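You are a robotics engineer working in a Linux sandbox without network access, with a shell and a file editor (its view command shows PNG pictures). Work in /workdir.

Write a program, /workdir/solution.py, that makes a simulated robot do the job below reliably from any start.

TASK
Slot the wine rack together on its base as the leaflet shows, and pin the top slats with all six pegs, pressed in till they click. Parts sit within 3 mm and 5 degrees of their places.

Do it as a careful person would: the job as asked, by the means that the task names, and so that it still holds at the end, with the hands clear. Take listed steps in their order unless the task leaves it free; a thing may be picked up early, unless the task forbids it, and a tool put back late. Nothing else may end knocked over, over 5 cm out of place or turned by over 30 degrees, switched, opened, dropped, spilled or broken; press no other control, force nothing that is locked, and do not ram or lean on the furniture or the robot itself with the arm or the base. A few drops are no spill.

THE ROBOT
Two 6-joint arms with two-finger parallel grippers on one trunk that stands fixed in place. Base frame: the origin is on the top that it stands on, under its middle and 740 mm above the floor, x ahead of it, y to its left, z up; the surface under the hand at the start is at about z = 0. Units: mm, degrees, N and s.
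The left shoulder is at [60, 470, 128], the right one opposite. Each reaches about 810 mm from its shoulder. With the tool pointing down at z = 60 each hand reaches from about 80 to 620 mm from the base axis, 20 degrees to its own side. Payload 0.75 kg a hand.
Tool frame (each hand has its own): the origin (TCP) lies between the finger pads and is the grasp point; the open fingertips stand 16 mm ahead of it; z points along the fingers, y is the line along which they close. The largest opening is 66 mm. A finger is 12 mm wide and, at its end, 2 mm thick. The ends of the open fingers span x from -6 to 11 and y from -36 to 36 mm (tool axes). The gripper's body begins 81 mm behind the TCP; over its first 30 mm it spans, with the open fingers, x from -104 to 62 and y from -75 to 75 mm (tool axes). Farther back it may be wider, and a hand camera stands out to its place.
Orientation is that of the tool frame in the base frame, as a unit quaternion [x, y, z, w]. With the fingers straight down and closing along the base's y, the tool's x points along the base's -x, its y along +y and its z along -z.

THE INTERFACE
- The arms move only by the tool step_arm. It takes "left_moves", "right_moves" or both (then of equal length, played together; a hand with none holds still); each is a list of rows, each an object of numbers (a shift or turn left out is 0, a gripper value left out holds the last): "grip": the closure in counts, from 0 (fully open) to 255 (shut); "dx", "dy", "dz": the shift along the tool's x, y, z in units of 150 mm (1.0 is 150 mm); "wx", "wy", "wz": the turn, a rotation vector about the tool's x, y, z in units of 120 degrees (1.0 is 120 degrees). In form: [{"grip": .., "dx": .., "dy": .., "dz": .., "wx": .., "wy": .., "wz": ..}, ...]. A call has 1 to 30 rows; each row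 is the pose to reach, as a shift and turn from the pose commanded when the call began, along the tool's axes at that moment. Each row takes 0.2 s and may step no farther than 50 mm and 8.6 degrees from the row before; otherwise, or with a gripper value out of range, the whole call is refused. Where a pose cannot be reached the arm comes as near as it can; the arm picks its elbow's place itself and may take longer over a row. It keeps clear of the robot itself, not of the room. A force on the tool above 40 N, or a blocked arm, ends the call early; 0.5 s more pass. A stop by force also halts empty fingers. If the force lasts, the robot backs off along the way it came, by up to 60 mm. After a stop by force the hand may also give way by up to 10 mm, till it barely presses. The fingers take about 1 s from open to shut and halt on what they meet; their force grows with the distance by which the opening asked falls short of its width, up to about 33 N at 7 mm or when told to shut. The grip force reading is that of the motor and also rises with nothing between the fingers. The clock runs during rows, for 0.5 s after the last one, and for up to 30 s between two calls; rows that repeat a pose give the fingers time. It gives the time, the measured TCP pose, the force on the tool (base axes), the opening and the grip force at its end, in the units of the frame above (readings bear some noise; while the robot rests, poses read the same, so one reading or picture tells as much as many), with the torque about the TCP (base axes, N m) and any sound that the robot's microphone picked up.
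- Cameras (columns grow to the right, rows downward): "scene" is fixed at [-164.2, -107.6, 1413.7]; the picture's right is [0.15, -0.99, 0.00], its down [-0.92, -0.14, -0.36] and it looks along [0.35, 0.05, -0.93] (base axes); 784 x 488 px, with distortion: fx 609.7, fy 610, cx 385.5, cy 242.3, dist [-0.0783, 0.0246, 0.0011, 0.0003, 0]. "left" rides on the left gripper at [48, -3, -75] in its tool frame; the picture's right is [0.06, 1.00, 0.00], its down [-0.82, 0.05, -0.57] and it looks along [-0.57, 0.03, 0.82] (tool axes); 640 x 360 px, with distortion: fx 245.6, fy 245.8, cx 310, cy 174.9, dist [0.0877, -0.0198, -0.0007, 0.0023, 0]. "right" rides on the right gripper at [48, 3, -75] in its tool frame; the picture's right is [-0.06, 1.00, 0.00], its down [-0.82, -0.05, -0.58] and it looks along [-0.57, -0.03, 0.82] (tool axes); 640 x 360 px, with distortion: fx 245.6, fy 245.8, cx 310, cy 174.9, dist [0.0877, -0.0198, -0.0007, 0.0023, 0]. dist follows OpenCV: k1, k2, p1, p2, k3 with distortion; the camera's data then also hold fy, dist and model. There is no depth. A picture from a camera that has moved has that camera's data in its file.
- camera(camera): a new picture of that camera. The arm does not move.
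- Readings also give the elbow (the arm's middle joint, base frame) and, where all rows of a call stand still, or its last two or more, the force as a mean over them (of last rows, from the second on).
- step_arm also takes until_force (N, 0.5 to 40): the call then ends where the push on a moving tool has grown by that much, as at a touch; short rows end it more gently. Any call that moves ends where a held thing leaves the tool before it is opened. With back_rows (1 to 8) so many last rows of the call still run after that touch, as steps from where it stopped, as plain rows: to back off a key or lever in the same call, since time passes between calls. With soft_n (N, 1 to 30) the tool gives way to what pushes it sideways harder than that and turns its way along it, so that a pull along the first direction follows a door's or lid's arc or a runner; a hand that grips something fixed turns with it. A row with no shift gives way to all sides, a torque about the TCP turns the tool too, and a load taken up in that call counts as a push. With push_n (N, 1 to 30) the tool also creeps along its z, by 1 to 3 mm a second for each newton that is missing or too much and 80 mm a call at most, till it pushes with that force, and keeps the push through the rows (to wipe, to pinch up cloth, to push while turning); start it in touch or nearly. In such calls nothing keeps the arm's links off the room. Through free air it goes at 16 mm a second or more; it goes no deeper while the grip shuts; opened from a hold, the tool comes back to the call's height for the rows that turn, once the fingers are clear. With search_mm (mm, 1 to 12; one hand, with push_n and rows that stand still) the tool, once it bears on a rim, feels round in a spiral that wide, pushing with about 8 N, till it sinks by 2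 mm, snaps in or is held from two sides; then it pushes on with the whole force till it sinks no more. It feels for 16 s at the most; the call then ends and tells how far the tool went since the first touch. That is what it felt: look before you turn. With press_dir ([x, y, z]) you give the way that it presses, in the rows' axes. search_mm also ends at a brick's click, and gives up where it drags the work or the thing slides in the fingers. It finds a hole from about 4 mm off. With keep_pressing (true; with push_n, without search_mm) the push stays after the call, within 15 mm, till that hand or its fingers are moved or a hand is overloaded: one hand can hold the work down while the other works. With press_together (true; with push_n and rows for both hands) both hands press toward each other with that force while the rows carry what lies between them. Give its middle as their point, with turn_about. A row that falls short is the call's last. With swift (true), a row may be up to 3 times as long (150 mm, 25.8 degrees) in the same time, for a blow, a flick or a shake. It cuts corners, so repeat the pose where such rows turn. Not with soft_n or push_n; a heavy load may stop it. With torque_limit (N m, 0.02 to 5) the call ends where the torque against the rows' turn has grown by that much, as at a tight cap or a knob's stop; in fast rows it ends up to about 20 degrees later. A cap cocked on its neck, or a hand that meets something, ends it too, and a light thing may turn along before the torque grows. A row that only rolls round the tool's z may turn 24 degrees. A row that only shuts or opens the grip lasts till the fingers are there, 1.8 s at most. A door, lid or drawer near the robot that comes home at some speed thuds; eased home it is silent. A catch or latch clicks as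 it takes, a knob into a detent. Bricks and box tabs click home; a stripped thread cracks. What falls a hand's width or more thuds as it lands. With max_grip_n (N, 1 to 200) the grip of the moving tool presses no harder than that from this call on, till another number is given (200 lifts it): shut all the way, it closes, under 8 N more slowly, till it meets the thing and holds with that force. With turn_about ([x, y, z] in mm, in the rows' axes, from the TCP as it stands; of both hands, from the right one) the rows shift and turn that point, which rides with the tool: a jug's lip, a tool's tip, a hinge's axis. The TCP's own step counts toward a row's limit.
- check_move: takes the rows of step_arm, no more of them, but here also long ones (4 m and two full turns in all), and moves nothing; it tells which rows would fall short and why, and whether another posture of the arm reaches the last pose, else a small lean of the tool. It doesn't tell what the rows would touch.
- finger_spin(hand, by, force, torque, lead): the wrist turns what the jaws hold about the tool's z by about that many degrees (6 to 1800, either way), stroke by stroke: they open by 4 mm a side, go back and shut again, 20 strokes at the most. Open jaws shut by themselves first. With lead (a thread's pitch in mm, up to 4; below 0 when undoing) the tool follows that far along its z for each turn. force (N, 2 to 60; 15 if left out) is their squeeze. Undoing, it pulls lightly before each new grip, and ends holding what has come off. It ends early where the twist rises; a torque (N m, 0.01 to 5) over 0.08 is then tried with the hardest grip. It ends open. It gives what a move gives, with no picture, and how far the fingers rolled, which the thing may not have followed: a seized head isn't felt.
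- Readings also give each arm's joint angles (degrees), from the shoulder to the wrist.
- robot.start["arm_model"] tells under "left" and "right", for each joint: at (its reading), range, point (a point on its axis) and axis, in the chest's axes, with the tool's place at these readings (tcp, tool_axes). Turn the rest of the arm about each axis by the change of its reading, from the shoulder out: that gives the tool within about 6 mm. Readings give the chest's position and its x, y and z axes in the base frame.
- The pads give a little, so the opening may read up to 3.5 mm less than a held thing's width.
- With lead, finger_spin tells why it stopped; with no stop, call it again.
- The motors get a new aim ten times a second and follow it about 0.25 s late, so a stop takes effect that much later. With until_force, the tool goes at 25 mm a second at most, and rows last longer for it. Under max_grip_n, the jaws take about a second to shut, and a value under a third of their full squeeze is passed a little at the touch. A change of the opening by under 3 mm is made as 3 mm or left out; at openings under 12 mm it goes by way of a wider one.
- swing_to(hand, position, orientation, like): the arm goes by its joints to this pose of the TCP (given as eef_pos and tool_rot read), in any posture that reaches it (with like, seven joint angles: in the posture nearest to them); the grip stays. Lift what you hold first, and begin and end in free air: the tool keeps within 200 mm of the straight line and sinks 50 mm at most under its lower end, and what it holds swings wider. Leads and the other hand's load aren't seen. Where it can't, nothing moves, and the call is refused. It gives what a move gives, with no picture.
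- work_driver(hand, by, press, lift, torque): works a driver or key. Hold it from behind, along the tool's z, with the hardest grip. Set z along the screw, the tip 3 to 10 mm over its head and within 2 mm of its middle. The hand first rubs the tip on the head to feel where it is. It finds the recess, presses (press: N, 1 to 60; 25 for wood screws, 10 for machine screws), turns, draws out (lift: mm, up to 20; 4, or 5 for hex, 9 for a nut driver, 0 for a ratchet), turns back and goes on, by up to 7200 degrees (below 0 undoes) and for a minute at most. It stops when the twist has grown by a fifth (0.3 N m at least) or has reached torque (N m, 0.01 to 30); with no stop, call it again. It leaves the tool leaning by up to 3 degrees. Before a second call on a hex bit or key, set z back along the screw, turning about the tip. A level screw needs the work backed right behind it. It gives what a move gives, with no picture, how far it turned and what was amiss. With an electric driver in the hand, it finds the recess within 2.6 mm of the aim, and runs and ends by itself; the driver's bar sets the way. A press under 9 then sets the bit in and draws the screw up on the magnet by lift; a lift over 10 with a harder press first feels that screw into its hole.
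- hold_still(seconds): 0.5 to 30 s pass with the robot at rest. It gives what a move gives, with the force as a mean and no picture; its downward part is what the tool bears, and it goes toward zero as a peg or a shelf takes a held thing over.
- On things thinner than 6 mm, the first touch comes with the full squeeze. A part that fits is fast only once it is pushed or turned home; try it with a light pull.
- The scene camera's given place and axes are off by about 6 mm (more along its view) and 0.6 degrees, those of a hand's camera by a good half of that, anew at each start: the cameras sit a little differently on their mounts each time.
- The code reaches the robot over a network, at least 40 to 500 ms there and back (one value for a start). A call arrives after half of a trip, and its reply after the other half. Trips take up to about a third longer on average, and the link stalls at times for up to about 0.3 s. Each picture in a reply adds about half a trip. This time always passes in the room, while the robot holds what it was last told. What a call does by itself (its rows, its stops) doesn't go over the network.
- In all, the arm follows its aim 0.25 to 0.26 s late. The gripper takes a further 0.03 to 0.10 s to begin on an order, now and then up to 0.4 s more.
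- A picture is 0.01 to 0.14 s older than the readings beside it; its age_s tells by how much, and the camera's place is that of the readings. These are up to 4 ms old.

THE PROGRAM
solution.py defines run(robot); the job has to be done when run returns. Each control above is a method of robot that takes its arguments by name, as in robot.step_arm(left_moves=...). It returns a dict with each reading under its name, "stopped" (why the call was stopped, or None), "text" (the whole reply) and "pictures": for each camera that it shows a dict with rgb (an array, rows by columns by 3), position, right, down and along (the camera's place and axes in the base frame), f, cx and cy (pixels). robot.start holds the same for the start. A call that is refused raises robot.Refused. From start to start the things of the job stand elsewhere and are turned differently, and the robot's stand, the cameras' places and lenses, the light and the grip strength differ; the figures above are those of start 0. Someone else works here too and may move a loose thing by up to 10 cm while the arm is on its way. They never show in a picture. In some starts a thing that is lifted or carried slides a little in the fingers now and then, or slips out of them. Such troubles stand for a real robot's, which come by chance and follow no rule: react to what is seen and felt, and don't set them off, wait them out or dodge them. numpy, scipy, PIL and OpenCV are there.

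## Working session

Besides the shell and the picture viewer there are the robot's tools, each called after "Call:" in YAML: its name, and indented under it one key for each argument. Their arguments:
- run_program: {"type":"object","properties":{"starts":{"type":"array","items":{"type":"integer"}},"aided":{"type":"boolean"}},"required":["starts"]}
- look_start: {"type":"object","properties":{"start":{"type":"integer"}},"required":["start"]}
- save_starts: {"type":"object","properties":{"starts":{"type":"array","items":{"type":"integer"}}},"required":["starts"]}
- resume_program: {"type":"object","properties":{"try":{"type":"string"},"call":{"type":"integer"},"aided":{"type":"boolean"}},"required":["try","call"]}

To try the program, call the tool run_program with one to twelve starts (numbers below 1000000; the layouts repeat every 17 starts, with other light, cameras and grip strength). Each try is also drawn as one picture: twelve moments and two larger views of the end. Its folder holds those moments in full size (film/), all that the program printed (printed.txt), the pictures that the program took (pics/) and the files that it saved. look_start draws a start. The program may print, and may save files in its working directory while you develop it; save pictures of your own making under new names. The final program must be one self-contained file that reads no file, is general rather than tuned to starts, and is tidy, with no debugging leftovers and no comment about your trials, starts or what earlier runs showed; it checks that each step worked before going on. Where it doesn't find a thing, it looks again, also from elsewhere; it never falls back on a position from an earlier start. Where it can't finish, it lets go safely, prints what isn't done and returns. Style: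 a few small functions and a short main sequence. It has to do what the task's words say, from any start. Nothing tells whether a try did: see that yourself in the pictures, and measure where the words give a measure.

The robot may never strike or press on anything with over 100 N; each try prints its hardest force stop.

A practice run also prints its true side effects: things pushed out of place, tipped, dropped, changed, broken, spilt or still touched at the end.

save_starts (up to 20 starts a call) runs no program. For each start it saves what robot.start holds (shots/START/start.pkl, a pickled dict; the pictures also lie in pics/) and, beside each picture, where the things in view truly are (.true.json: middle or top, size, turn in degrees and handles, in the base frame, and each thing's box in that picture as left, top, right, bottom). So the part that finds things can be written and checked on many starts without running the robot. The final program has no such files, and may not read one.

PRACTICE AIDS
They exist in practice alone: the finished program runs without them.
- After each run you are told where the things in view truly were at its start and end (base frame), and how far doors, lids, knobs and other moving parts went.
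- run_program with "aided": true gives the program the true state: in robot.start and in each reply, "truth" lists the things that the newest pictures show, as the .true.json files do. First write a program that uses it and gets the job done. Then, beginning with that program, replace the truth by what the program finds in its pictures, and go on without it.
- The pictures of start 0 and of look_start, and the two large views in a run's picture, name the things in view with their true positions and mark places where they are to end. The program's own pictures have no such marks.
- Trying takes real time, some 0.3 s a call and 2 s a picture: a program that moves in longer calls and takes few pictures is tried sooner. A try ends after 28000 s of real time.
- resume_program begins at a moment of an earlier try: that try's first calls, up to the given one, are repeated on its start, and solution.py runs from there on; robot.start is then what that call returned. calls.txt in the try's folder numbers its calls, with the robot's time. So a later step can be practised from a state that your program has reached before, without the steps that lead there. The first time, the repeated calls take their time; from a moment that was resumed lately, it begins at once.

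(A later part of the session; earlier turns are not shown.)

```bash
cd /workdir && cat src/g_rack.py src/h_robot.py
```

```text
# ---------------------------------------------------------------- the rack

def board_slots(z):
    return shift(np.array([-HALF_SPAN, HALF_SPAN]), 0, z) @ turn('z', 90)


RAIL_ROWS, SLAT_ROWS = np.array([-RAIL_GAP, RAIL_GAP]), np.array([-SLAT_PITCH, 0, SLAT_PITCH])
STAGES = [(kind, list(slots)) for kind, slots in (
    (RAIL, shift(0, RAIL_ROWS, 20)), (NOTCHED, board_slots(60)), (RAIL, shift(0, RAIL_ROWS, 120)),
    (DRILLED, board_slots(160)), (SLAT, shift(0, SLAT_ROWS, 233)),
    (PEG, shift(*combinations((-HALF_SPAN, HALF_SPAN), SLAT_ROWS), 219)))]
PEG_PROUD, PEG_TOP = 12.0, np.array([0, 0, 38.0])  # a peg that stands less proud has its tip in the board
OVER_RACK = box_hull((-85, -75, 0), (85, 75, 900))


def joints(xs, ys, z):
    return np.stack(combinations(xs, ys, [z]), 1)


# Where each kind of part bears on what lies under it, and where it bears the next ones.
ENDS = (-HALF_SPAN, HALF_SPAN)
FEET = {RAIL: joints(ENDS, 0, 8), NOTCHED: joints(RAIL_ROWS, 0, 8), DRILLED: joints(RAIL_ROWS, 0, 8),
        SLAT: joints(ENDS, 0, 0), PEG: joints(0, 0, 20)}
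SEATS = {BASE: joints(ENDS, RAIL_ROWS, 28), RAIL: joints(ENDS, 0, 48), NOTCHED: joints(RAIL_ROWS, 0, 68),
         DRILLED: joints(SLAT_ROWS, 0, 73), SLAT: joints(ENDS, 0, 12)}


def fitted_slot(scene, kind, slot):
    """The pose of a slot, going by where the parts under it truly are. A peg goes midway between its two holes."""
    T = scene.base.T @ slot
    seats = np.vstack([apply(part.T, SEATS[part.kind]) for part in scene.rack() if part.kind in SEATS])
    seats = apply(inverse(T), seats)
    off = np.array([sorted(seats - foot, key=norm)[:1 + (kind is PEG)] for foot in FEET[kind]]).mean(1)
    off *= norm(off)[:, None] < 5
    skew = (off[-1, 1] - off[0, 1]) / (np.ptp(FEET[kind][:, 0]) + 1e-9)
    return T @ shift(*off.mean(0)) @ turn('z', np.degrees(skew))


def misfit(scene, part, slot):
    """How far the part's feet are from their seats, along the slot's axes."""
    feet = apply(inverse(fitted_slot(scene, part.kind, slot)) @ part.T, FEET[part.kind])
    return np.abs(feet[np.argsort(feet[:, 0])] - FEET[part.kind]).max(0)


def sits_in(scene, part, slot):
    """Tells whether the part is in the slot. A slat's holes have to line up; a peg only has to stand in its hole."""
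    tolerance = {SLAT: (1.9, 2.5, 1.8), PEG: (3.5, 3.5, PEG_PROUD + 8)}.get(part.kind, (3.5, 3.5, 2))
    return part.T is not None and np.all(misfit(scene, part, slot) < tolerance)


def claim_slots(scene):
    """Notes the parts that turn out to sit in a slot."""
    for kind, slots in STAGES:
        for part in [part for part in scene.loose() if part.kind is kind]:
            for slot in slots:
                if sits_in(scene, part, slot) and not any(p.slot is slot for p in scene.known([part])):
                    part.slot, part.home = slot, kind is not PEG


def turned_about(kind, T):
    """The poses in which a part of this kind is let go in the slot T."""
    if kind is PEG:
        return T @ shift(0, 0, PEG_PROUD) @ turn('z', np.arange(0, 360, 15.0))
    return T @ turn('z', np.array([0, 180.0]))


class Carry:
    """A plan to take a part with one hold and to let it go at a pose."""

    def __init__(self, cost, arm, part, hold, goal, slot=None):
        self.cost, self.arm, self.part, self.goal, self.slot = cost, arm, part, goal, slot
        holds = HOLDS[part.kind]
        self.tool, self.thickness, self.opening = holds.tools[hold], holds.thickness[hold], holds.openings[hold]


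def cheapest(plans):
    return min((plan for plan in plans if plan and plan.cost < np.inf), key=lambda plan: plan.cost, default=None)


def rate_picks(scene, part, solids, rough=False):
    """For each arm and hold, what it costs to take the part; holds like those that have failed cost more."""
    holds = HOLDS[part.kind]
    chosen = (~holds.rough | rough) & holds.suit(part.T)
    costs = {arm: rate_holds(arm, part.kind, part.T[None], scene.room(arm, solids), chosen)[0] for arm in scene.arms}
    for arm, tool in part.failed_holds:
        costs[arm] += 2 * (norm(untwist(inverse(tool) @ holds.tools)) < 22)
    return costs


def turn_handily(scene, peg):
    """A peg on its head is the same from all sides; takes it to be turned so that a hand can lay it down."""
    poses, holds = peg.T @ turn('z', np.arange(0, 360, 20.0)), HOLDS[PEG].suit(peg.T) & HOLDS[PEG].suit(PEG.rest)
    costs = [rate_holds(arm, PEG, poses, scene.room(arm, scene.solids([peg])), holds) for arm in scene.arms]
    scene.set_down(peg, poses[np.argmin(np.min(costs, (0, 2), initial=np.inf))], 2.0)


def rate_slot(scene, kind, slot, solids):
    """For each arm and hold, the cost of the best way to put a part into this slot, and its pose then."""
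    poses, out = turned_about(kind, scene.base.T @ slot), {}
    for arm in scene.arms:
        costs = rate_holds(arm, kind, poses, scene.room(arm, solids), ~HOLDS[kind].rough)
        out[arm] = costs.min(0), poses[costs.argmin(0)]
    return out


def plan_carry(scene, parts, slots):
    """The easiest way to get one of the parts into one of the slots, or else to where that is easier."""
    kind, solids, plans = parts[0].kind, scene.solids(), []
    places = [rate_slot(scene, kind, slot, solids) for slot in slots]
    for part in parts:
        for arm, pick in rate_picks(scene, part, scene.solids([part])).items():
            for slot, (place, poses) in zip(slots, (rated[arm] for rated in places)):
                hold = np.argmin(pick + place)
                plans.append(Carry(pick[hold] + place[hold], arm, part, hold, poses[hold], slot))
    best = cheapest(plans)
    if best and best.cost < 9:
        return best
    return cheapest([best] + [plan_relay(scene, part, places, scene.solids([part])) for part in parts])


def rests(kind):
    """The ways to set a part down, best first. A drilled board that lay flat can only be stood on its end."""
    upright = [kind.rest, kind.rest @ kind.flip][:1 + (kind in REVERSIBLE)]
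    return upright + [kind.lying(turn('y', angle)) for angle in (90, -90) if kind is DRILLED]


def free_spots(scene, kind, rest, solids):
    """Poses on the table that have room for a part, and how crowded they are."""
    x, y, heading = RANDOM.uniform((110, -420, 0), (560, 420, 360), (6000, 3)).T
    spots = shift(x, y) @ turn('z', heading) @ rest
    gaps = Room(FIXTURES + solids).gaps([(kind.points[::3], spots, 0)], 40.0)
    return spots[gaps > 12], 20 / gaps[gaps > 12]


def plan_aside(scene, arm):
    """Where the arm can best set down what it holds."""
    for rest in rests(arm.load.kind) + [arm.load.kind.lying(shift(*-arm.load.T[:3, 3]) @ arm.load.T)]:
        if clears_table(rest @ inverse(arm.grip)[None], arm.width + 10):
            spots, crowding = free_spots(scene, arm.load.kind, rest, scene.solids())
            tools = over_table(spots @ inverse(arm.grip))
            costs = crowding + norm(tools[:, :3, 3] - arm.pose()[:3, 3]) / 200
            best = np.argsort(costs + rate(arm, tools, 0))[:400]
            costs = costs[best] + rate(arm, tools[best], arm.width + 10, scene.room(arm, scene.solids()))
            if costs.min(initial=np.inf) < np.inf:
                return spots[best[np.argmin(costs)]]
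    raise NoWay('no room to set the %s down' % arm.load.kind.name)


def plan_relay(scene, part, places, later):
    """A move to a spot on the table from which, amid the later solids, the part can go to one of the places."""
    holds, plans = HOLDS[part.kind], []
    if part.kind is PEG and part.fallen():
        turn_handily(scene, part)
    picks = rate_picks(scene, part, scene.solids([part]), rough=True)
    for rest in rests(part.kind):
        onward = {arm: np.min([rated[arm][0] for rated in places], 0) for arm in scene.arms}
        if part.kind is DRILLED and rest[2, 2] < 0.7:
            if max(part.T[2, 2], abs(part.T[2, 0])) > 0.85:
                break
            onward = dict.fromkeys(scene.arms, np.where(holds.suit(rest) & ~holds.rough, holds.costs, np.inf))
        first = {arm: np.where(holds.suit(rest), cost, np.inf) for arm, cost in picks.items()}
        if min(cost.min() for cost in first.values()) < np.inf:
            plans.append(best_spot(scene, part, rest, first, onward, later))
    return cheapest(plans)


def best_spot(scene, part, rest, first, onward, later):
    """The move to the spot that best suits one of the first holds and one of the onward ones."""
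    kind, others = part.kind, scene.solids([part])
    spots, crowding = free_spots(scene, kind, rest, others + later)

    def leg(costs, poses, solids):
        best = {arm: (cost <= np.sort(cost)[5]) & (cost < np.inf) for arm, cost in costs.items()}
        return np.array([cost + rate_holds(arm, kind, poses, solids and scene.room(arm, solids), best[arm])
                         for arm, cost in costs.items()])

    def total(chosen, now, then):
        rest_of_way = leg(onward, kind.righted(spots[chosen]), then).min((0, 2)) + crowding[chosen]
        return leg(first, spots[chosen], now) + rest_of_way[:, None]

    for batch in np.array_split(np.argsort(total(slice(None), None, None).min((0, 2)))[:720], 6):
        costs = total(batch, others, later)
        if costs.min(initial=np.inf) < np.inf:
            arm, spot, hold = np.unravel_index(np.argmin(costs), costs.shape)
            return Carry(0.7 * costs.min() + 4, scene.arms[arm], part, hold, spots[batch[spot]])


def fingertip_ways():
    """Poses of the shut hand whose lowest point is at the origin."""
    tools = pointing(0, 0, 0, *combinations(np.arange(0, 360, 15.0), np.arange(0, 71, 10.0), (0, 90, 180, 270)))
    corners = joints((TIP_X - TIP_WIDTH / 2, TIP_X + TIP_WIDTH / 2), (-2, 2), 16) @ np.swapaxes(tools[:, :3, :3], 1, 2)
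    lowest = corners[..., 2:] < corners[..., 2:].min(1, keepdims=True) + 0.3
    tools[:, :3, 3] = -(corners * lowest).sum(1) / lowest.sum(1)
    return tools


def plan_touch(scene, points, part):
    """The arm and the way in which its shut fingertips best get to all these points, the first clear of the part."""
    ways = fingertip_ways()
    tools = shift(*points.T[..., None]) @ ways
    costs = np.array([np.maximum(rate(arm, tools[0], 0, scene.room(arm, scene.solids())),
                                 rate(arm, tools[1:], 0, scene.room(arm, scene.solids([part]))).max(0))
                      + 8 * (1 + ways[:, 2, 2]) for arm in scene.arms])
    if costs.min() == np.inf:
        raise NoWay('the %s cannot be touched' % part.kind.name)
    arm, way = np.unravel_index(np.argmin(costs), costs.shape)
    return scene.arms[arm], ways[way]


def pushes(scene, part, count=1500):
    """Random pushes on the sides of a part: the fingertips' paths, and about where the part would then be."""
    E = part.kind.edges
    points, normals = apply(part.T, np.r_[E[:, :3], E[:, :3]]), np.r_[E[:, 6:9], E[:, 9:12]] @ part.T[:3, :3].T
    bottom = points[:, 2].min()
    k = RANDOM.choice(np.flatnonzero((np.abs(normals[:, 2]) < 0.7) & (points[:, 2] < bottom + 5)), count)
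    at, length = np.c_[points[k, :2], np.full(count, bottom + 4)], RANDOM.uniform(20, 90, count)
    way = turn('z', np.degrees(np.arctan2(-normals[k, 1], -normals[k, 0])) + RANDOM.uniform(-20, 20, count))[:, :3, 0]
    lever = at - part.middle()
    angle = np.degrees(length * np.cross(lever, way)[:, 2] / (norm(lever) ** 2 + points[:, :2].var(0).sum()))
    paths = at[:, None] + way[:, None] * np.c_[np.full(count, -10), length / 2, length][..., None]
    goals = shift(*paths[:, 2].T) @ turn('z', angle * RANDOM.uniform(0.5, 1, count)) @ shift(*-at.T) @ part.T
    return paths[np.abs(angle) < 40], goals[np.abs(angle) < 40]


def plan_push(scene, part):
    """A push that leaves the part easier to take: the arm, its first and last pose, and the part's pose then."""
    (paths, goals), kind = pushes(scene, part), part.kind
    solids = scene.solids([other for other in scene.parts if other is part or other.kind is PEG])
    room, poses = Room(FIXTURES + solids), np.r_[part.T[None], goals]
    gaps, fingers = room.gaps([(kind.points, poses, 0)]), room.gaps([(joints(0, 0, 25), shift(*paths[:, 0].T), 0)])
    free = np.flatnonzero((gaps[1:] > min(gaps[0] - 1, 3)) & (fingers > 20))[:150]
    holds = HOLDS[kind].suit(part.T)
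    holds &= RANDOM.uniform(0, holds.sum(), len(holds)) < 150
    costs = [rate_holds(arm, kind, goals[free], scene.room(arm, solids), holds) for arm in scene.arms]
    costs = np.min(costs, (0, 2), initial=20) - room.gaps([(kind.middle[None], goals[free], 0)], 120.0) / 20
    for k in free[np.argsort(costs)]:
        with contextlib.suppress(NoWay):
            arm, way = plan_touch(scene, paths[k], part)
            return arm, shift(*paths[k, 0]) @ way, shift(*paths[k, 2]) @ way, goals[k]
    raise NoWay('the %s cannot be pushed free' % kind.name)


def plan_clearing(scene, part):
    """A move for a part that has fallen over or would be hard to get at once the rack has grown, else None."""
    order = [kind for kind, _ in STAGES]
    staying = [s for p in scene.known() if p.kind not in order[:order.index(part.kind) + 1] for s in p.solids()]
    slots = [T for kind, slots in STAGES if kind is part.kind for T in slots]
    height = slots[-1][2, 3] + part.kind.high[2]
    later = staying + [(box_hull((-135, -95, 0), (135, 95, height)), scene.base.T)]
    now, then = (np.min(list(rate_picks(scene, part, solids, True).values())) for solids in (staying, later))
    if then > now + 1 or scene.in_heap(part):
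        return plan_relay(scene, part, [rate_slot(scene, part.kind, T, staying) for T in slots], later)


# ---------------------------------------------------------------- moving and looking

ROW_KEYS = ('dx', 'dy', 'dz', 'wx', 'wy', 'wz')


def efforts(postures):
    """For each step of a path, the share of the longest row that it takes."""
    T = chain(postures)[5]
    steps = untwist(inverse(T[:-1]) @ T[1:])
    return np.maximum(norm(steps[:, :3]) / 49, norm(steps[:, 3:]) / 8.4)


def resample(values, marks, wanted):
    return np.array([np.interp(wanted, marks, column) for column in values.T]).T


def spread_rows(paths, pace):
    """Equally many postures along each path, closer together at both ends."""
    paths = [np.vstack([between(a, b, 4.0) for a, b in zip(path, path[1:])]) for path in paths]
    marks = [np.r_[0, np.cumsum(efforts(path) + 1e-6)] for path in paths]
    counts = np.arange(1, int(max(mark[-1] for mark in marks) / pace) + 4)
    progress = np.cumsum(np.minimum(np.minimum(counts, counts[::-1]), 3))
    return [resample(path, mark, mark[-1] * progress / progress[-1]) for path, mark in zip(paths, marks)]


class Rig:
    """The robot, driven by the true geometry that the scene holds."""

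    def __init__(self, robot):
        self.robot, self.scene, self.last_sight, self.clicks = robot, Scene(robot.start), {}, 0
        self.arms = self.scene.arms

    def ask(self, control, **arguments):
        try:
            reply = getattr(self.robot, control)(**arguments)
        except self.robot.Refused as refusal:
            raise Trouble(str(refusal))
        self.clicks += 'snap' in reply['text']
        return reply

    def call(self, control, **arguments):
        reply = self.ask(control, **arguments)
        for arm in self.arms:
            arm.read(reply)
            if arm.load and arm.load.T is not None:
                arm.load.T = arm.pose() @ arm.grip
        return reply

    def swing(self, arm, command):
        """Goes to a posture by its joints; this also makes sure of what the arm is commanded to."""
        T = arm.as_read(command)
        self.call('swing_to', hand=arm.name, position=T[:3, 3].tolist(),
                  orientation=Rotation.from_matrix(T[:3, :3]).as_quat().tolist(), like=list(arm.angles))
        arm.command = command

    def play(self, commands):
        """Sends joint commands as rows; gives the last reply."""
        paths = {arm: np.vstack([arm.command, rows]) for arm, rows in commands.items()}
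        pieces = np.ceil(np.max([efforts(path) for path in paths.values()], 0) + 1e-6).astype(int)
        wanted = np.concatenate([k + np.arange(1, n + 1) / n for k, n in enumerate(pieces)])
        for chunk in np.array_split(wanted, 1 + len(wanted) // 21):
            moves = {}
            for arm, path in paths.items():
                rows = resample(path, np.arange(len(path)), chunk)
                steps = untwist(inverse(arm.as_read(arm.command)) @ arm.as_read(rows)) / np.repeat([150, 120], 3)
                moves[arm.name + '_moves'] = [dict(zip(ROW_KEYS, step)) for step in steps.tolist()]
                arm.command = rows[-1]
            reply = self.call('step_arm', **moves)
            if reply['stopped'] or 'out of reach' in reply['text']:
                for arm in paths:
                    arm.command = arm.q if reply['stopped'] else arm.q + lag(arm.q, 0)
                raise Trouble('the arm was stopped: %s' % (reply['stopped'] or 'out of reach'))
        return reply

    def glide(self, paths, pace=0.7, free=True):
        """Takes arms along paths of postures. What is left over in free air is made up for from then on."""
        rows = spread_rows([np.vstack([arm.q, path]) for arm, path in paths.items()], pace)
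        reply = self.play({arm: arm.commands_for(postures) for arm, postures in zip(paths, rows)})
        for arm, postures in zip(paths, rows):
            arm.bias = np.clip(0.85 * arm.bias + 0.4 * free * np.abs(arm.ways) * (arm.q - postures[-1]), -0.4, 0.4)
        return reply

    def travel(self, arm, posture):
        """Goes to a posture. A peg is carried round the rack if it can be, as it would be lost in there."""
        scene = self.scene
        room = scene.room(arm, scene.solids(), scene.other(arm).q)
        if arm.load and arm.load.kind is PEG:
            with contextlib.suppress(NoWay):
                return self.glide({arm: route(arm, posture, room, Room([(OVER_RACK, scene.base.T)]))[1:]})
        return self.glide({arm: route(arm, posture, room)[1:]})

    def park(self, arm):
        if np.abs(arm.q - arm.parked()).max() > 3:
            self.travel(arm, arm.parked())

    def make_room(self, arm, postures):
        """Parks the other arm if it is in the way of these postures."""
        other = self.scene.other(arm)
        if Room(other.solids(other.q)).gaps(bodies(arm, postures, OPEN)).min() < 25:
            self.park(other)

    def straight(self, arm, T, pace=0.2, free=True):
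        """Takes the tool straight to T, or most of the way where T is just out of reach."""
        here = arm.pose()
        path = arm.solve(here @ twist(np.linspace(0, 1, 11)[1:, None] * untwist(inverse(here) @ T)))
        reached = np.argmax(np.r_[np.isnan(path).any(1), True])
        if reached < 5:
            raise NoWay('out of reach of the %s arm' % arm.name)
        return self.glide({arm: path[:reached]}, pace, free)

    def settle(self, arm, T, within=0.7, free=True):
        """Brings the tool to T as exactly as the joints allow; height and turn matter less."""
        for _ in range(5):
            here = arm.pose()
            error = np.r_[here[:3, 3] - T[:3, 3], untwist(inverse(T) @ here)[3:]]
            if norm(error * [1, 1, 0.4, 0.6, 0.6, 0.6]) < within:
                break
            self.straight(arm, T, free=free)

    def wiggle(self, arm, T):
        """Circles about T, so that what bears on a chamfer slides in."""
        k = np.arange(18)
        radius = np.minimum(3, 1.5 * np.minimum(k + 1, k[::-1]))
        path = arm.solve(shift(radius * np.cos(k * np.pi / 4), radius * np.sin(k * np.pi / 4)) @ T)
        if not np.isnan(path).any():
            self.play({arm: arm.commands_for(path)})

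    def bear_down(self, arm, T, force):
        """Makes the fingertips, at T, push down with this force."""
        above, q = arm.solve(shift(0, 0, np.array([10, 0])) @ T)
        ways = np.round(0.55 * np.clip((q - above) / NEGLIGIBLE, -1, 1))
        strain = joint_torques(q, HAND + 16, [0, 0, -force]) / STIFFNESS
        return self.play({arm: np.linspace(arm.command, q + lag(q, ways) - arm.bias + strain, 6)[1:]})

    def open_to(self, arm, width):
        if abs(width - arm.width) > 1.5 or not width:
            counts = round(float(np.clip((OPEN - width) / 0.26, 0, 255))) if width else 255
            self.call('step_arm', **{arm.name + '_moves': [{'grip': counts}]})

    def pictures(self, *owners):
        sights = []
        for owner in owners:
            picture = self.ask('camera', camera=owner.name)['pictures'][owner.name]
            sights.append(Sight(owner, picture, self.arms))
            self.last_sight[owner] = sights[-1]
            if self.scene.table_colour:
                sights[-1].classify(self.scene.table_colour[owner])
        return sights

    def look(self, *owners, doubtful=()):
        """Brings the scene up to date with new pictures."""
        sights = self.pictures(*owners)
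        traces, mistaken = self.scene.follow(sights, doubtful), self.scene.check_boards(sights)
        for arm in self.arms:
            if arm.load and arm.load.T is not None:
                arm.grip = inverse(arm.pose()) @ arm.load.T
        if mistaken:
            raise Trouble('a board has been taken for another')
        return traces

    def watch(self, arm, point, distance, part=None, keep_out=()):
        """Brings this arm's camera to where it has a good view of the point, or of the part there."""
        scene, other = self.scene, self.scene.other(arm)
        heading, lean, far, spin = combinations(np.arange(0, 360, 15.0), (25, 40, 52, 64, 76), (1, 1.25, 1.6), (0, 180))
        eyes = pointing(*point, heading, lean, spin) @ shift(0, 0, -distance * far) @ turn('y', 18)
        q = arm.solve(eyes @ shift(*-arm.mount[:3, 3]))
        able = np.flatnonzero(np.minimum(q - LOWEST, HIGHEST - q).min(1) > 4)
        room = scene.room(arm, scene.solids() + list(keep_out), other.q)
        able = able[(room.gaps(bodies(arm, q[able], OPEN), 30.0) >= 30) & allowed(q[able], OPEN)]
        crossing = norm(np.cross(unit(eyes[:, :3, 3] - point), unit(other.camera(other.q)[0][:3, 3] - point)))
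        worth = (0.4 + crossing) / far * np.sin(np.radians(lean)) ** 0.3 - norm((q - arm.q) * LEVERS) / 5000
        if not part:
            worth += np.cos(np.radians(lean)) + RANDOM.uniform(0, 0.3, len(q))
            worth -= hidden(point, eyes[:, :3, 3], scene.solids())
        able = able[np.argsort(-worth[able])][:24]
        if part:
            worth[able] *= [self.view_of(part, arm, q[k]) * far[k] + 1 for k in able]
        self.open_to(arm, OPEN)
        for k in able[np.argsort(-worth[able])][:4]:
            try:
                return self.glide({arm: route(arm, q[k], room)[1:]})
            except NoWay:
                continue

    def view_of(self, part, arm, q):
        """How much of the part's edges the arm's camera would see from this posture."""
        sight = copy.copy(self.last_sight[arm])
        sight.q, sight.postures = q, [(a, q, OPEN) if a is arm else (a, a.q, a.width) for a in self.arms]
        return agreement(self.scene.traces([sight], [part]))[1]
```

```bash
cd /workdir && cat src/i_job.py
```

```text
# ---------------------------------------------------------------- the steps of the job

# Places to look from, for the left arm: x, y, z, heading, lean and spin. The right arm mirrors them.
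SURVEY = [(300, 260, 310, -40, 5, 0), (300, 210, 310, -50, 5, 0), (360, 290, 300, -90, 20, 0),
          (440, 230, 290, -10, 25, 0), (340, 340, 310, 0, 3, 0), (190, 250, 310, 0, -3, 0),
          (230, 220, 290, -140, 10, 0), (310, 420, 310, -90, 0, 0), (330, 450, 300, 70, 5, 0),
          (400, 300, 280, -25, 15, 172)]


def survey_posture(arm, place):
    return unchain(inverse(arm.shoulder) @ pointing(*np.multiply(place, [1, arm.side, 1, arm.side, 1, arm.side])))


def tour(rig, places):
    """Takes pictures from all these places."""
    overview = rig.scene.overview
    sights = rig.pictures(overview, *rig.arms)
    for arm in rig.arms:
        rig.swing(arm, survey_posture(arm, places[0]))
    for k, place in enumerate(places[1:]):
        rig.glide({arm: survey_posture(arm, place) for arm in rig.arms})
        sights += rig.pictures(*rig.arms, *[overview] * (k in (4, 7)))
    rig.glide({arm: arm.parked() for arm in rig.arms})
    return sights


def survey(rig):
    """Looks over the table from many sides, learns the arms' true geometry and finds the parts."""
    scene = rig.scene
    for attempt in range(3):
        sights = tour(rig, SURVEY + attempt * np.array([8, 12, 0, 6, 0, 0]))
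        scene.learn_colours(sights)
        if scene.calibrate_arms(sights):
            scene.find(sights)
            scene.recalibrate_overview(sights)
            if scene.base.T is not None:
                return
        scene.forget_parts()
    raise Trouble('the base was not found')


def find_missing(rig):
    """Looks for the missing parts from ever more sides, first about where they were lost.
    A large part that turns up is looked at once more."""
    scene, sights, fresh = rig.scene, [], []
    unknown = [(box_hull((0, -700, 0), (800, 700, 80)), np.eye(4))]
    elsewhere = [(x, y, 20) for x, y in ((350, 250), (350, -250), (520, -50), (170, 0), (250, 480), (300, -480),
                                         (80, 220), (80, -220), (650, -300))]
    elsewhere.insert(0, max((part.middle() for part in scene.rack()), key=lambda place: place[2]))
    for k in range(18):
        aims = [part.middle() for part in fresh] or [
            part.last_seen.middle() * [1, 1, k % 2 / 2] for part in scene.missing() if part.last_seen and k < 5]
        if not aims and not elsewhere:
            break
        place = aims[k % len(aims)] if aims else elsewhere.pop(0)
        for arm in rig.arms:
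            rig.park(arm)
        overview = rig.pictures(scene.overview)
        for arm in rig.arms:
            rig.watch(arm, np.maximum(RANDOM.normal(place, (25, 25, 0)), (0, -900, 20)), 280, keep_out=unknown)
        sights = sights[-8:] + rig.pictures(*rig.arms)
        scene.follow(sights[-2:])
        missing = scene.missing()
        scene.find(overview + sights)
        fresh = [part for part in missing if part.T is not None and part.kind is not PEG]
        if not fresh and not scene.missing():
            return
    scene.phantoms = []


def gripping(arm):
    """Tells whether the fingers are as far apart as their load makes them."""
    return arm.width > 3 if arm.load.kind is PEG else -5 < arm.width - arm.thickness < 2


def check_hold(arm):
    if not gripping(arm):
        raise Trouble('the %s is not in the hand' % arm.load.kind.name)


def look_before_taking(rig, arm, part):
    scene = rig.scene
    before = {other: other.middle() for other in scene.known() if other is part or other.kind is not PEG}
    scene.slide([part], 1.0)
    rig.look(arm, scene.overview)
    if part.T is None and part.kind is PEG:
        scene.phantoms.append((PEG, part.last_seen.middle()))
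    if any(other.T is None or norm(other.middle() - place) > 8 for other, place in before.items()):
        raise Trouble('something has been moved')


def fetch(rig, plan):
    """Takes the part and lifts it."""
    arm, part = plan.arm, plan.part
    rig.park(rig.scene.other(arm))
    rig.open_to(arm, plan.opening)
    rig.travel(arm, arm.solve(backed_off(part.T @ plan.tool)))
    look_before_taking(rig, arm, part)
    tool = over_table(part.T @ plan.tool)
    rig.settle(arm, backed_off(tool), 2.0)
    rig.straight(arm, shift(0, 0, 0.5) @ tool, free=False)
    rig.settle(arm, tool, 1.2, free=False)
    rig.open_to(arm, 0)
    arm.load, arm.grip, arm.thickness, part.slot = part, inverse(arm.pose()) @ part.T, plan.thickness, None
    arm.grip[1, 3] -= apply(arm.grip, plan.tool[:3, 3])[1]
    check_hold(arm)
    rig.straight(arm, lifted(arm.pose()))
    check_hold(arm)


def look_at_load(rig, arm, *owners, doubt=1.0):
    """Measures how the part sits in the fingers."""
    check_hold(arm)
    turning = 4.0 if arm.load.kind is PEG else 1.0
    spread = np.r_[1.5, 0.6, 1.5, turning * np.array([0.5, 1.5, 0.5])]
    rig.scene.belief.loosen([arm.load], doubt * spread, arm.pose())
    rig.look(arm, *owners, doubtful=[arm.load] * (doubt > 0.5))


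def let_go(rig, arm):
    """Takes the strain out of the arm, so that it does not spring aside, then opens and backs off."""
    rig.straight(arm, arm.pose(), free=False)
    arm.load = None
    rig.open_to(arm, min(arm.width + 9, OPEN))
    rig.straight(arm, backed_off(arm.pose()))


def bring(rig, arm, tool):
    """Carries the load to above this tool pose, and has the other arm watch it there."""
    part = arm.load
    height, distance = (30, 150) if part.kind is PEG else (HOVER, 240)
    rig.travel(arm, arm.solve(shift(0, 0, height) @ tool))
    check_hold(arm)
    rig.watch(rig.scene.other(arm), part.middle() - [0, 0, 0.7 * height], distance, part,
              arm.solids(arm.solve(tool)) + arm.solids(arm.solve(backed_off(tool))))


def put_down(rig, arm, spot):
    """Sets the held part on the table."""
    part, tool = arm.load, over_table(spot @ inverse(arm.grip))
    if part.kind is PEG:
        rig.travel(arm, arm.solve(lifted(tool)))
    else:
        bring(rig, arm, tool)
        look_at_load(rig, arm, rig.scene.other(arm))
    check_hold(arm)
    tool = over_table(shift(0, 0, -0.7 * (part.kind is not PEG)) @ spot @ inverse(arm.grip))
    rig.settle(arm, shift(0, 0, 7) @ tool, 1.5)
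    rig.straight(arm, tool, 0.06, free=False)
    let_go(rig, arm)
    rig.scene.set_down(part, spot, 4.0 if part.kind is PEG else 2.0)
    rig.look(arm, doubtful=[part])


def feed(rig, arm, slot):
    """Pushes the held peg on into the board. Where it misses the hole, it draws its slat along and tries there."""
    scene, peg = rig.scene, arm.load
    tool = shift(0, 0, 10 - misfit(scene, peg, slot)[2]) @ arm.pose()
    for along in (0, 2, -2, 3.5, -3.5):
        there = shift(*along * scene.base.T[:3, 0]) @ tool
        if along:
            rig.straight(arm, shift(0, 0, 2) @ arm.pose(), free=False)
            rig.straight(arm, shift(0, 0, 6) @ there, free=False)
        rig.bear_down(arm, there, 12)
        scene.jiggle(3)
        look_at_load(rig, arm, scene.other(arm))
        if misfit(scene, peg, slot)[2] < PEG_PROUD:
            return
    raise Trouble('the peg does not find the hole in the board')


def seat(rig, plan):
    """Lowers the held part into its slot while both cameras watch, and lets go once it is in."""
    scene, arm, part = rig.scene, plan.arm, plan.part
    other, in_slot = scene.other(arm), inverse(scene.base.T @ plan.slot) @ plan.goal
    entry = 18.0 if part.kind is PEG else 12.0

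    def tool(height):
        return shift(0, 0, height) @ fitted_slot(scene, part.kind, plan.slot) @ in_slot @ inverse(arm.grip)

    def is_in(doubt=1.0):
        scene.jiggle(3 * doubt)
        look_at_load(rig, arm, other, doubt=doubt)
        return sits_in(scene, part, plan.slot)

    def lower():
        if Room(scene.solids()).gaps(hand(np.array([tool(0), tool(entry)]), arm.width)).min() < -1:
            raise NoWay('the hand has no room at the rack')
        rig.settle(arm, tool(entry + 4), 1.5)
        if is_in(0.3):
            return True
        rig.settle(arm, tool(entry))
        rig.straight(arm, tool(-1.5), 0.06, free=False)
        if is_in():
            return True
        rig.wiggle(arm, tool(max(misfit(scene, part, plan.slot)[2] - PEG_PROUD * (part.kind is PEG) - 6, -1.5)))
        rig.straight(arm, tool(-1.5), 0.06, free=False)
        return is_in()

    bring(rig, arm, tool(0))
    for _ in range(3):
        if is_in() or lower():
            break
        rig.straight(arm, shift(0, 0, 20) @ arm.pose())
    else:
        raise Trouble('the %s does not go in' % part.kind.name)
    if part.kind is PEG:
        feed(rig, arm, plan.slot)
    part.slot = plan.slot
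    let_go(rig, arm)
    scene.belief.loosen([part], np.array([1, 1, 1.5, 1, 1, 0.5]), part.T)
    rig.look(arm, other)
    if not sits_in(scene, part, plan.slot):
        part.slot = None
        raise Trouble('the %s has not stayed in its place' % part.kind.name)
    part.home = part.kind is not PEG


def carry_out(rig, plan):
    try:
        fetch(rig, plan)
        if plan.slot is None:
            put_down(rig, plan.arm, plan.goal)
        else:
            seat(rig, plan)
    except Trouble:
        plan.part.failed_holds.append((plan.arm, plan.tool))
        raise


def press(rig, peg):
    """Pushes a peg that stands in its hole down with the shut fingertips till it clicks."""
    scene = rig.scene
    arm, way = plan_touch(scene, apply(scene.base.T @ peg.slot, PEG_TOP + [[0, 0, 26], [0, 0, 12], [0, 0, 0]]), peg)
    other, clicks = scene.other(arm), rig.clicks

    def tool(height):
        return shift(*apply(fitted_slot(scene, PEG, peg.slot), PEG_TOP + [0, 0, height])) @ way

    def height():
        return np.clip((arm.pose() - tool(0))[2, 3], 0, proud + 3.5)

    rig.make_room(arm, arm.solve(np.array([tool(0), tool(40), backed_off(tool(20))])))
    rig.open_to(arm, 0)
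    rig.travel(arm, arm.solve(tool(40)))
    rig.watch(other, peg.middle(), 170, peg, arm.solids(arm.solve(tool(0))))
    rig.look(other)
    if peg.T is None:
        raise Trouble('the peg is gone')
    proud = misfit(scene, peg, peg.slot)[2]
    rig.settle(arm, tool(proud + 5), 1.0)
    for force in (12, 22, 25, 28, 31):
        rig.bear_down(arm, tool(np.clip(height() - 3.5, 0, 10)), force)
        if rig.clicks > clicks:
            rig.bear_down(arm, tool(0), 22)
            break
    left = min(height(), proud)
    rig.straight(arm, tool(40))
    clicked = rig.clicks > clicks
    peg.T = fitted_slot(scene, PEG, peg.slot) @ shift(0, 0, 0 if clicked else left)
    scene.belief.forget(peg, np.diag([0.1, 0.1, 1, 0.1, 0.1, 0] if clicked else [1, 1, 16, 16, 16, 0]))
    peg.home = clicked
    rig.look(other, doubtful=[peg] * (not clicked))
    peg.home = clicked or peg.T is not None and misfit(scene, peg, peg.slot)[2] < 1.5
    if not peg.home:
        raise Trouble('the peg has not clicked')


def push_free(rig, part):
    """Pushes a part that no hand can get round to where there is more room."""
    scene = rig.scene
    arm, start, end, goal = plan_push(scene, part)
    rig.park(scene.other(arm))
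    rig.open_to(arm, 0)
    rig.travel(arm, arm.solve(backed_off(start)))
    look_before_taking(rig, arm, part)
    rig.settle(arm, start, 2.0, free=False)
    rig.straight(arm, end, 0.1, free=False)
    scene.set_down(part, goal, 8.0)
    rig.straight(arm, shift(*4 * unit(start[:3, 3] - end[:3, 3])) @ backed_off(end))
    rig.look(arm, scene.overview, doubtful=[part])


def withdraw(rig, arm):
    """Takes the hand out from among the parts, and up from whatever may stand unseen on the table."""
    with contextlib.suppress(NoWay):
        if Room(TABLE + rig.scene.solids()).gaps(bodies(arm, arm.q[None], arm.width, arm.load))[0] < 8:
            rig.straight(arm, (lifted if arm.load else backed_off)(arm.pose()))
    with contextlib.suppress(NoWay):
        if arm.pose()[2, 3] < 120:
            rig.travel(arm, arm.solve(shift(0, 0, 130 - arm.pose()[2, 3]) @ arm.pose()))
    rig.swing(arm, arm.command)


def recover(rig):
    """Gets both hands empty, parks them and looks at what has changed."""
    for arm in sorted(rig.arms, key=lambda arm: arm.load is not None):
        if arm.load and not gripping(arm):
            arm.load.lose()
            let_go(rig, arm)
        withdraw(rig, arm)
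        if arm.load:
            put_down(rig, arm, plan_aside(rig.scene, arm))
        rig.park(arm)
    for arm in rig.arms:
        rig.park(arm)
        rig.open_to(arm, OPEN)
    rig.look(rig.scene.overview, *rig.arms)


def open_slots(scene):
    """The first kind of part that still has empty slots, and those slots."""
    for kind, slots in STAGES:
        free = [slot for slot in slots if not any(part.slot is slot for part in scene.known(scene.loose()))]
        if free:
            return kind, free
    return None, []


def clear_the_way(rig, seen):
    """Moves one of the parts that the growing rack would hide; tells whether there was one."""
    for part in sorted(rig.scene.loose(), key=lambda part: -part.middle()[2] * rig.scene.in_heap(part)):
        if part not in seen:
            seen.add(part)
            plan = part.slot is None and plan_clearing(rig.scene, part)
            if plan:
                carry_out(rig, plan)
                return True
    return False


def fill(rig, kind, slots):
    """Does one thing towards filling one of the slots."""
    parts = [part for part in rig.scene.loose() if part.kind is kind]
    standing = [part for part in parts if kind is PEG and part.slot is not None]
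    if standing:
        return press(rig, standing[0])
    if not parts:
        find_missing(rig)
        raise Trouble('no %s was to be seen' % kind.name)
    plan = plan_carry(rig.scene, parts, slots)
    if plan:
        return carry_out(rig, plan)
    heap = [part for part in rig.scene.loose() if part in parts or part.fallen() and overlap(part, parts) > -12]
    on_table = [part for part in heap if overlap(part, [rig.scene.base]) < -1 and part.middle()[2] < 70]
    if not on_table:
        raise NoWay('no hand can get at the %s' % kind.name)
    push_free(rig, RANDOM.choice(on_table))


def build(rig):
    """Goes through the leaflet's steps; after any trouble it tidies up and looks again."""
    scene, sought, cleared, troubles, shaken = rig.scene, set(), {}, 0, False
    for _ in range(150):
        try:
            if shaken:
                recover(rig)
            if not sought.issuperset(scene.missing()):
                find_missing(rig)
            if any(part.slot is not None and part.kind is not PEG for part in scene.loose()):
                inspect(rig)
            shaken, sought = False, set(scene.missing())
            claim_slots(scene)
            kind, slots = open_slots(scene)
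            if not slots:
                return
            if kind is PEG or not clear_the_way(rig, cleared.setdefault(slots[0][2, 3], set())):
                fill(rig, kind, slots)
            if len(open_slots(scene)[1]) != len(slots):
                troubles = 0
        except Trouble as trouble:
            print('Trying again, as', trouble)
            troubles, shaken, cleared = troubles + 1, True, {}
            if troubles > 8:
                return


def inspect(rig):
    """Looks the rack over from two sides, and notes which parts are truly in their places."""
    scene = rig.scene
    for arm in rig.arms:
        rig.watch(arm, apply(scene.base.T, np.array([0, 0, 200.0])), 280)
    for part in scene.rack()[1:]:
        scene.belief.loosen([part], np.array([1, 1, 1.5, 0.3, 0.3, 0.3]), part.T)
    rig.look(*rig.arms)
    for part in scene.rack()[1:]:
        part.home = misfit(scene, part, part.slot).max() < 3 and (part.home or part.kind is not PEG)
    for part in scene.loose():
        part.slot = None


def leave(rig):
    """Sets down whatever is still held and takes the hands away."""
    for _ in range(3):
        with contextlib.suppress(Trouble):
            return recover(rig)


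def run(robot):
    rig = Rig(robot)
    try:
        survey(rig)
        build(rig)
        inspect(rig)
    except Trouble as trouble:
        print('Giving up, as', trouble)
    if rig.scene.known():
        leave(rig)
    undone = [part.kind.name for part in rig.scene.parts if part.kind in HOLDS and not part.home]
    print('Not in place: ' + ', '.join(undone) if undone else 'The rack is built and pinned.')
```

```bash
cd /workdir && cat src/b_shapes.py; cat dev/t80.py dev/bare.py; cat e
```

```text
# ---------------------------------------------------------------- shapes
# An edge sample is a row of: point, tangent, the normals of its two faces, length.

class Hull:
    """A convex solid."""

    def __init__(self, corners):
        corners = np.array(corners, float)
        self.planes = np.unique(ConvexHull(corners).equations.round(4), axis=0)
        self.corners, self.low, self.high, self.T = corners, corners.min(0), corners.max(0), np.eye(4)

    def distance(self, points):
        return (points @ self.planes[:, :3].T + self.planes[:, 3]).max(-1)


class Prism:
    """An anticlockwise outline in x and z, swept along y."""

    def __init__(self, outline, thickness, T=np.eye(4)):
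        flat = np.array(outline, float)
        self.corners, self.half, self.T = np.insert(flat, 1, 0, axis=1), thickness / 2, T
        self.low, self.high = self.corners.min(0) - [0, self.half, 0], self.corners.max(0) + [0, self.half, 0]
        mask = np.zeros(np.ceil(np.ptp(flat, axis=0)[::-1] * 2).astype(int) + 9, np.uint8)
        cv2.fillPoly(mask, [np.round(((flat - flat.min(0)) * 2 + 4) * 16).astype(np.int32)], 1, shift=4)
        outside, inside = (cv2.distanceTransform(m, cv2.DIST_L2, 5) for m in (1 - mask, mask))
        self.field = (outside - inside + mask) / 2

    def distance(self, points):
        nearest = np.clip(points, self.low, self.high)
        cell = ((nearest - self.low) * 2 + 4.5).astype(int)
        flat = self.field[cell[..., 2], cell[..., 0]] + norm((points - nearest)[..., ::2])
        return np.maximum(flat, np.abs(points[..., 1]) - self.half)

    def edges(self, step):
        sides = np.roll(self.corners, -1, 0) - self.corners
        across = np.array([0, 1.0, 0])
        normals, rows = np.cross(across, unit(sides)), []
        for k, (corner, side) in enumerate(zip(self.corners, sides)):
            for face in (across, -across):
                rows += line_samples(corner + self.half * face, side, normals[k], face, step)
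            rows += line_samples(corner - self.half * across, 2 * self.half * across, normals[k], normals[k - 1], step)
        rows = np.array(rows)
        rows[:, :12] = (rows[:, :12].reshape(-1, 3) @ self.T[:3, :3].T).reshape(-1, 12)
        rows[:, :3] += self.T[:3, 3]
        return rows


def line_samples(start, run, normal, other_normal, step):
    count = max(1, round(norm(run) / step))
    return [np.r_[start + run * (k + 0.5) / count, unit(run), normal, other_normal, norm(run) / count]
            for k in range(count)]


def lathe_edges(profile, x=0.0, y=0.0, sides=20):
    """Edges of a profile of (radius, z) turned about a vertical axis."""
    points = np.insert(np.array(profile, float), 1, 0, axis=1)
    runs = np.diff(points, axis=0)
    normals, rows = np.cross([0, 1.0, 0], unit(runs)), []
    for k in range(sides):
        R, before, after = (turn('z', 360 * (k + d) / sides)[:3, :3] for d in (0, -0.5, 0.5))
        for i in range(1, len(runs)):
            rows.append(np.r_[R @ points[i], R[:, 1], R @ normals[i - 1], R @ normals[i],
                              2 * np.pi * points[i, 0] / sides])
            if runs[i, 2] > 0:
                rows += line_samples(R @ points[i], R @ runs[i], before @ normals[i], after @ normals[i], 2.5)
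    return np.array(rows) + np.r_[x, y, np.zeros(11)]


def hole_edges(x, y, z, radius):
    return lathe_edges([(radius + 1, z), (radius, z), (radius, z - 1)], x, y, 14)


def round_hull(profile):
    return Hull([(r * np.cos(a), r * np.sin(a), z) for r, z in profile for a in np.arange(12) * np.pi / 6])


def box_hull(low, high):
    return Hull(np.stack(combinations(*zip(low, high)), 1))


def notch(x, width=16.0, depth=8.0):
    """A chamfered cut, as (x, depth) from right to left."""
    half = [(width / 2 + 2, 0), (width / 2, 2), (width / 2, depth)]
    return [(x + a, d) for a, d in half] + [(x - a, d) for a, d in half[::-1]]


def scallop(x, radius=38.4, depth=18.1):
    angles = np.linspace(1, -1, 9) * np.arccos(1 - depth / radius)
    return list(zip(x + radius * np.sin(angles), depth - radius + radius * np.cos(angles)))


def plank(length, height, thickness, top=(), bottom=(), T=np.eye(4)):
    half = length / 2
    outline = [(-half, 0)] + [(-x, d) for x, d in bottom] + [(half, 0), (half, height)]
    return Prism(outline + [(x, height - d) for x, d in top] + [(-half, height)], thickness, T)


LIGHT, DARK, BARE = range(3)
HALF_SPAN, RAIL_GAP, SLAT_PITCH = 105.0, 58.0, 56.0


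class Kind:
    """What the parts of one sort share: shape, colour, and how they rest on the table."""

    def __init__(self, name, colour, wood, extra_edges=(), rest=np.eye(4), backing=()):
        self.name, self.colour, self.wood, self.solids, self.rest = name, colour, wood, [*wood, *backing], rest
        self.edges = np.vstack([s.edges(5.0) for s in wood if isinstance(s, Prism)] + list(extra_edges))
        self.points = np.vstack([self.edges[::2, :3]] + [solid.corners for solid in backing])
        self.low, self.high = self.edges[:, :3].min(0), self.edges[:, :3].max(0)
        self.middle = (self.low + self.high) / 2
        self.inner_points = np.vstack([self.points, (self.points + self.middle) / 2])
        self.flip = shift(*self.middle) @ turn('x', 180) @ shift(*-self.middle)

    def lying(self, R):
        """The pose in which the part, turned by R, rests on the table."""
        x, y, _ = apply(R, self.middle)
        return shift(-x, -y, -apply(R, self.points)[:, 2].min()) @ R

    def ways_to_land(self):
        """How a part may come to rest: as usual, on its head if it is a peg, or on a side if it is a plank."""
        angles = {PEG: [180], RAIL: [90], SLAT: [90], NOTCHED: [90], DRILLED: [90, -90]}.get(self, [])
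        return [self.rest] + [self.lying(turn('x', angle)) for angle in angles]

    def end_for_end(self, T):
        about = shift(*apply(T, self.middle))
        return about @ turn('z', 180) @ inverse(about) @ T

    def righted(self, T):
        """A part that is the same either way up never counts as upside down."""
        return np.where(self in REVERSIBLE and T[..., 2:3, 2:3] < -0.7, T @ self.flip, T)


def distance_to(solids, points):
    return np.min([solid.distance(apply(inverse(solid.T), points)) for solid in solids], 0)


BOARD_CUTS = notch(RAIL_GAP) + notch(-RAIL_GAP)
RAIL_CUTS = notch(HALF_SPAN) + scallop(44) + scallop(-44) + notch(-HALF_SPAN)
GROOVES = [p for k in (1, 0, -1) for p in notch(k * SLAT_PITCH, 40.6, 3)]
PEG_SHAFT, PEG_HEAD = [(2.5, 0), (4, 3), (4, 26)], [(8, 26), (8, 36.5), (6.5, 38)]

BASE = Kind('base', LIGHT, [plank(195, 15.5, 160)] + [
    plank(170, 36, 15, BOARD_CUTS, T=shift(x) @ turn('z', 90)) for x in (-HALF_SPAN, HALF_SPAN)])
RAIL = Kind('rail', DARK, [plank(250, 56, 15, RAIL_CUTS, RAIL_CUTS)])
NOTCHED = Kind('notched board', LIGHT, [plank(170, 76, 15, BOARD_CUTS, BOARD_CUTS)])
DRILLED = Kind('drilled board', LIGHT, [plank(170, 76, 15, GROOVES, BOARD_CUTS)],
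               [hole_edges(k * SLAT_PITCH, 0, 73, 4.0) for k in (-1, 0, 1)])
SLAT = Kind('slat', DARK, [plank(250, 12, 40)], [hole_edges(x, 0, 12, 4.3) for x in (-HALF_SPAN, HALF_SPAN)])
PEG = Kind('peg', LIGHT, [round_hull(PEG_SHAFT), round_hull(PEG_HEAD)],
           [lathe_edges([(0, 0)] + PEG_SHAFT + PEG_HEAD + [(0, 38)])], rest=shift(-18.7, 0, 3.2) @ turn('y', 80))
BOARDS, REVERSIBLE = (NOTCHED, DRILLED), (RAIL, NOTCHED, SLAT)
HOLDER = Kind('peg holder', LIGHT, [plank(124, 22, 68)])
# The leaflet is known by its dark drawing of the rack from above.
LEAFLET = Kind('leaflet', DARK, [plank(101, 64, 6, T=turn('x', -30) @ shift(0, 2.5, 16))],
               backing=[Hull([(x, y, z) for x in (-312, 109) for y, z in ((0, 0), (153, 266), (195, 0))])])


from bare import *
r=Bare('036_start119');S=r.built();R=S.arms[1]
pegs=[p for p in S.parts if p.kind is PEG];p=pegs[0]
for q in pegs: q.T=None
S.slide(S.rack(),3);S.follow(r.sights(S,454,455));S.follow(r.sights(S,449,450))
r.widths={'right':14.};ss=r.sights(S,470,471);S.follow(ss);tip=(R.pose()@shift(3,0,10))[:3,3]
slot=min(STAGES[5][1],key=lambda T:norm((S.base.T@T)[:2,3]-tip[:2]));print(tip,(S.base.T@slot)[:3,3])
p.T=shift(*tip)@shift(0,0,-32);S.belief.forget(p,np.diag([4,4,4,8,8,0.])**2);R.load=p
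S.realign([p],ss,(8,6,4,2.5,1.5),samples=600);R.grip=inverse(R.pose())@p.T
ims=[]
def show(ss,tr):
    for s in ss:
        u=s.project(p.middle() if p.T is not None else p.last_seen.middle());k=3;rr=50
        a=cv2.getRectSubPix(draw(s,[t for t in tr if t.part is p],k),(2*rr*k,2*rr*k),tuple(u*k));b=cv2.getRectSubPix(cv2.resize(np.uint8(s.classes[...,::-1]*255),None,fx=k,fy=k),(2*rr*k,2*rr*k),tuple(u*k))
        cv2.putText(a,'%s %d'%(s.owner.name,s.n),(3,14),0,.5,(0,255,255));ims.append(np.vstack([a,b]))
for n in (470,473,477,480,485):
    if n==485: r.widths={'right':23.};R.load=None;p.slot=slot
    ss=r.sights(S,n,n+1)
    if R.load: p.T=R.pose()@R.grip;S.belief.loosen([p],np.r_[1.5,.6,1.5,2,6,2],R.pose());S.jiggle(3)
    else: S.belief.loosen([p], np.array([1, 1, 1.5, 1, 1, 0.5]), p.T)
    tr=S.follow(ss,[p]*bool(R.load))
    print(n,[np.round(likeness([t for t in tr if t.sight is s],[p]),2) for s in ss],[np.round(agreement([t for t in tr if t.sight is s]),2) for s in ss],p.T is not None and (misfit(S,p,slot),p.T[:3,2]))
    if R.load: R.grip=inverse(R.pose())@p.T
    if n in (470,480,485): show(ss,tr)
cv2.imwrite('/tmp/p.png',np.hstack(ims))
ims=[];T0=p.T
for n,w in ((477,14.),(480,14.),(485,23.)):
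    r.widths={'right':w};ss=r.sights(S,n,n+1);S.follow(ss);best=[]
    for h in range(5,18):
        for dx in (-1,0,1):
            p.T=fitted_slot(S,PEG,slot)@shift(dx,0,h);tr=S.traces(ss,[p]);[t.equations(1) for t in tr]
            best.append((sum(t.evidence(np.eye(4)[None],1.5)[0] for t in tr),h,dx,[round(agreement([t])[0],2) for t in tr],[round(t.evidence(np.eye(4)[None],1.5)[0]) for t in tr]))
    best.sort(key=lambda b:-b[0]);print(n,best[:3]);p.T=fitted_slot(S,PEG,slot)@shift(best[0][2],0,best[0][1]);show(ss,S.traces(ss,[p]))
p.T=T0;tr=S.traces(ss,[p]);print([round(t.evidence(np.eye(4)[None],1.5)[0]) for t in tr])
cv2.imwrite('/tmp/p.png',np.hstack(ims)[:300])
"""runs without logs: postures come from the pictures"""
from rp import *
class Bare(Run):
    def __init__(s,name):
        Run.__init__(s,name);s.start=pickle.load(open('/workdir/shots/%s/start.pkl'%name.split('start')[1],'rb'));s.widths={}
    def pose(s,S,call):
        for a in S.arms:
            own=[n for n,f in s.pics.items() if f.endswith(a.name+'.png')]
            near=[n for n in own if abs(n-call)<=2 and all(k in s.pics for k in range(min(n,call),max(n,call)))]
            if near: a.q=a.posture_at(json.load(open(s.pics[near[0]][:-4]+'.json')))
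            else: a.q=a.parked()
            a.width=s.widths.get(a.name,66.)
    def survey(s):
        S=Scene(s.start);sights=s.sights(S,1,39);S.learn_colours(sights);return S,sights
    def built(s):
        f='/tmp/%s.pkl'%s.dir.split('/')[-1];S,sights=s.survey()
        if not os.path.exists(f):
            S.calibrate_arms(sights);S.find(sights);S.recalibrate_overview(sights)
            pickle.dump(([(a.offset,a.root,a.mount) for a in S.arms],S.overview.T,[(p.T,p.kind.name) for p in S.parts],S.belief.P),open(f,'wb'))
        A,S.overview.T,Ts,S.belief.P=pickle.load(open(f,'rb'))
        for a,v in zip(S.arms,A): a.offset,a.root,a.mount=v
        for p,(T,k) in zip(S.parts,Ts): p.T,p.kind=T,KINDS[k]
        for kind,slots in STAGES[:5]:
            for slot in slots:
                p=next(p for p in S.parts if p.kind is kind and p.slot is None);p.slot,p.home,p.T=slot,True,S.base.T@slot
                S.belief.forget(p,np.diag([1,1,.3,.3,.1,.1]))
        return S
#!/bin/sh
# run an edit script from stdin, then rebuild
cd /workdir/dev && PYTHONPATH=.:$PYTHONPATH python3 - && cd .. && python3 build.py dev/footer.py && python3 -c "import sys;sys.path.insert(0,'dev');import rack"
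```

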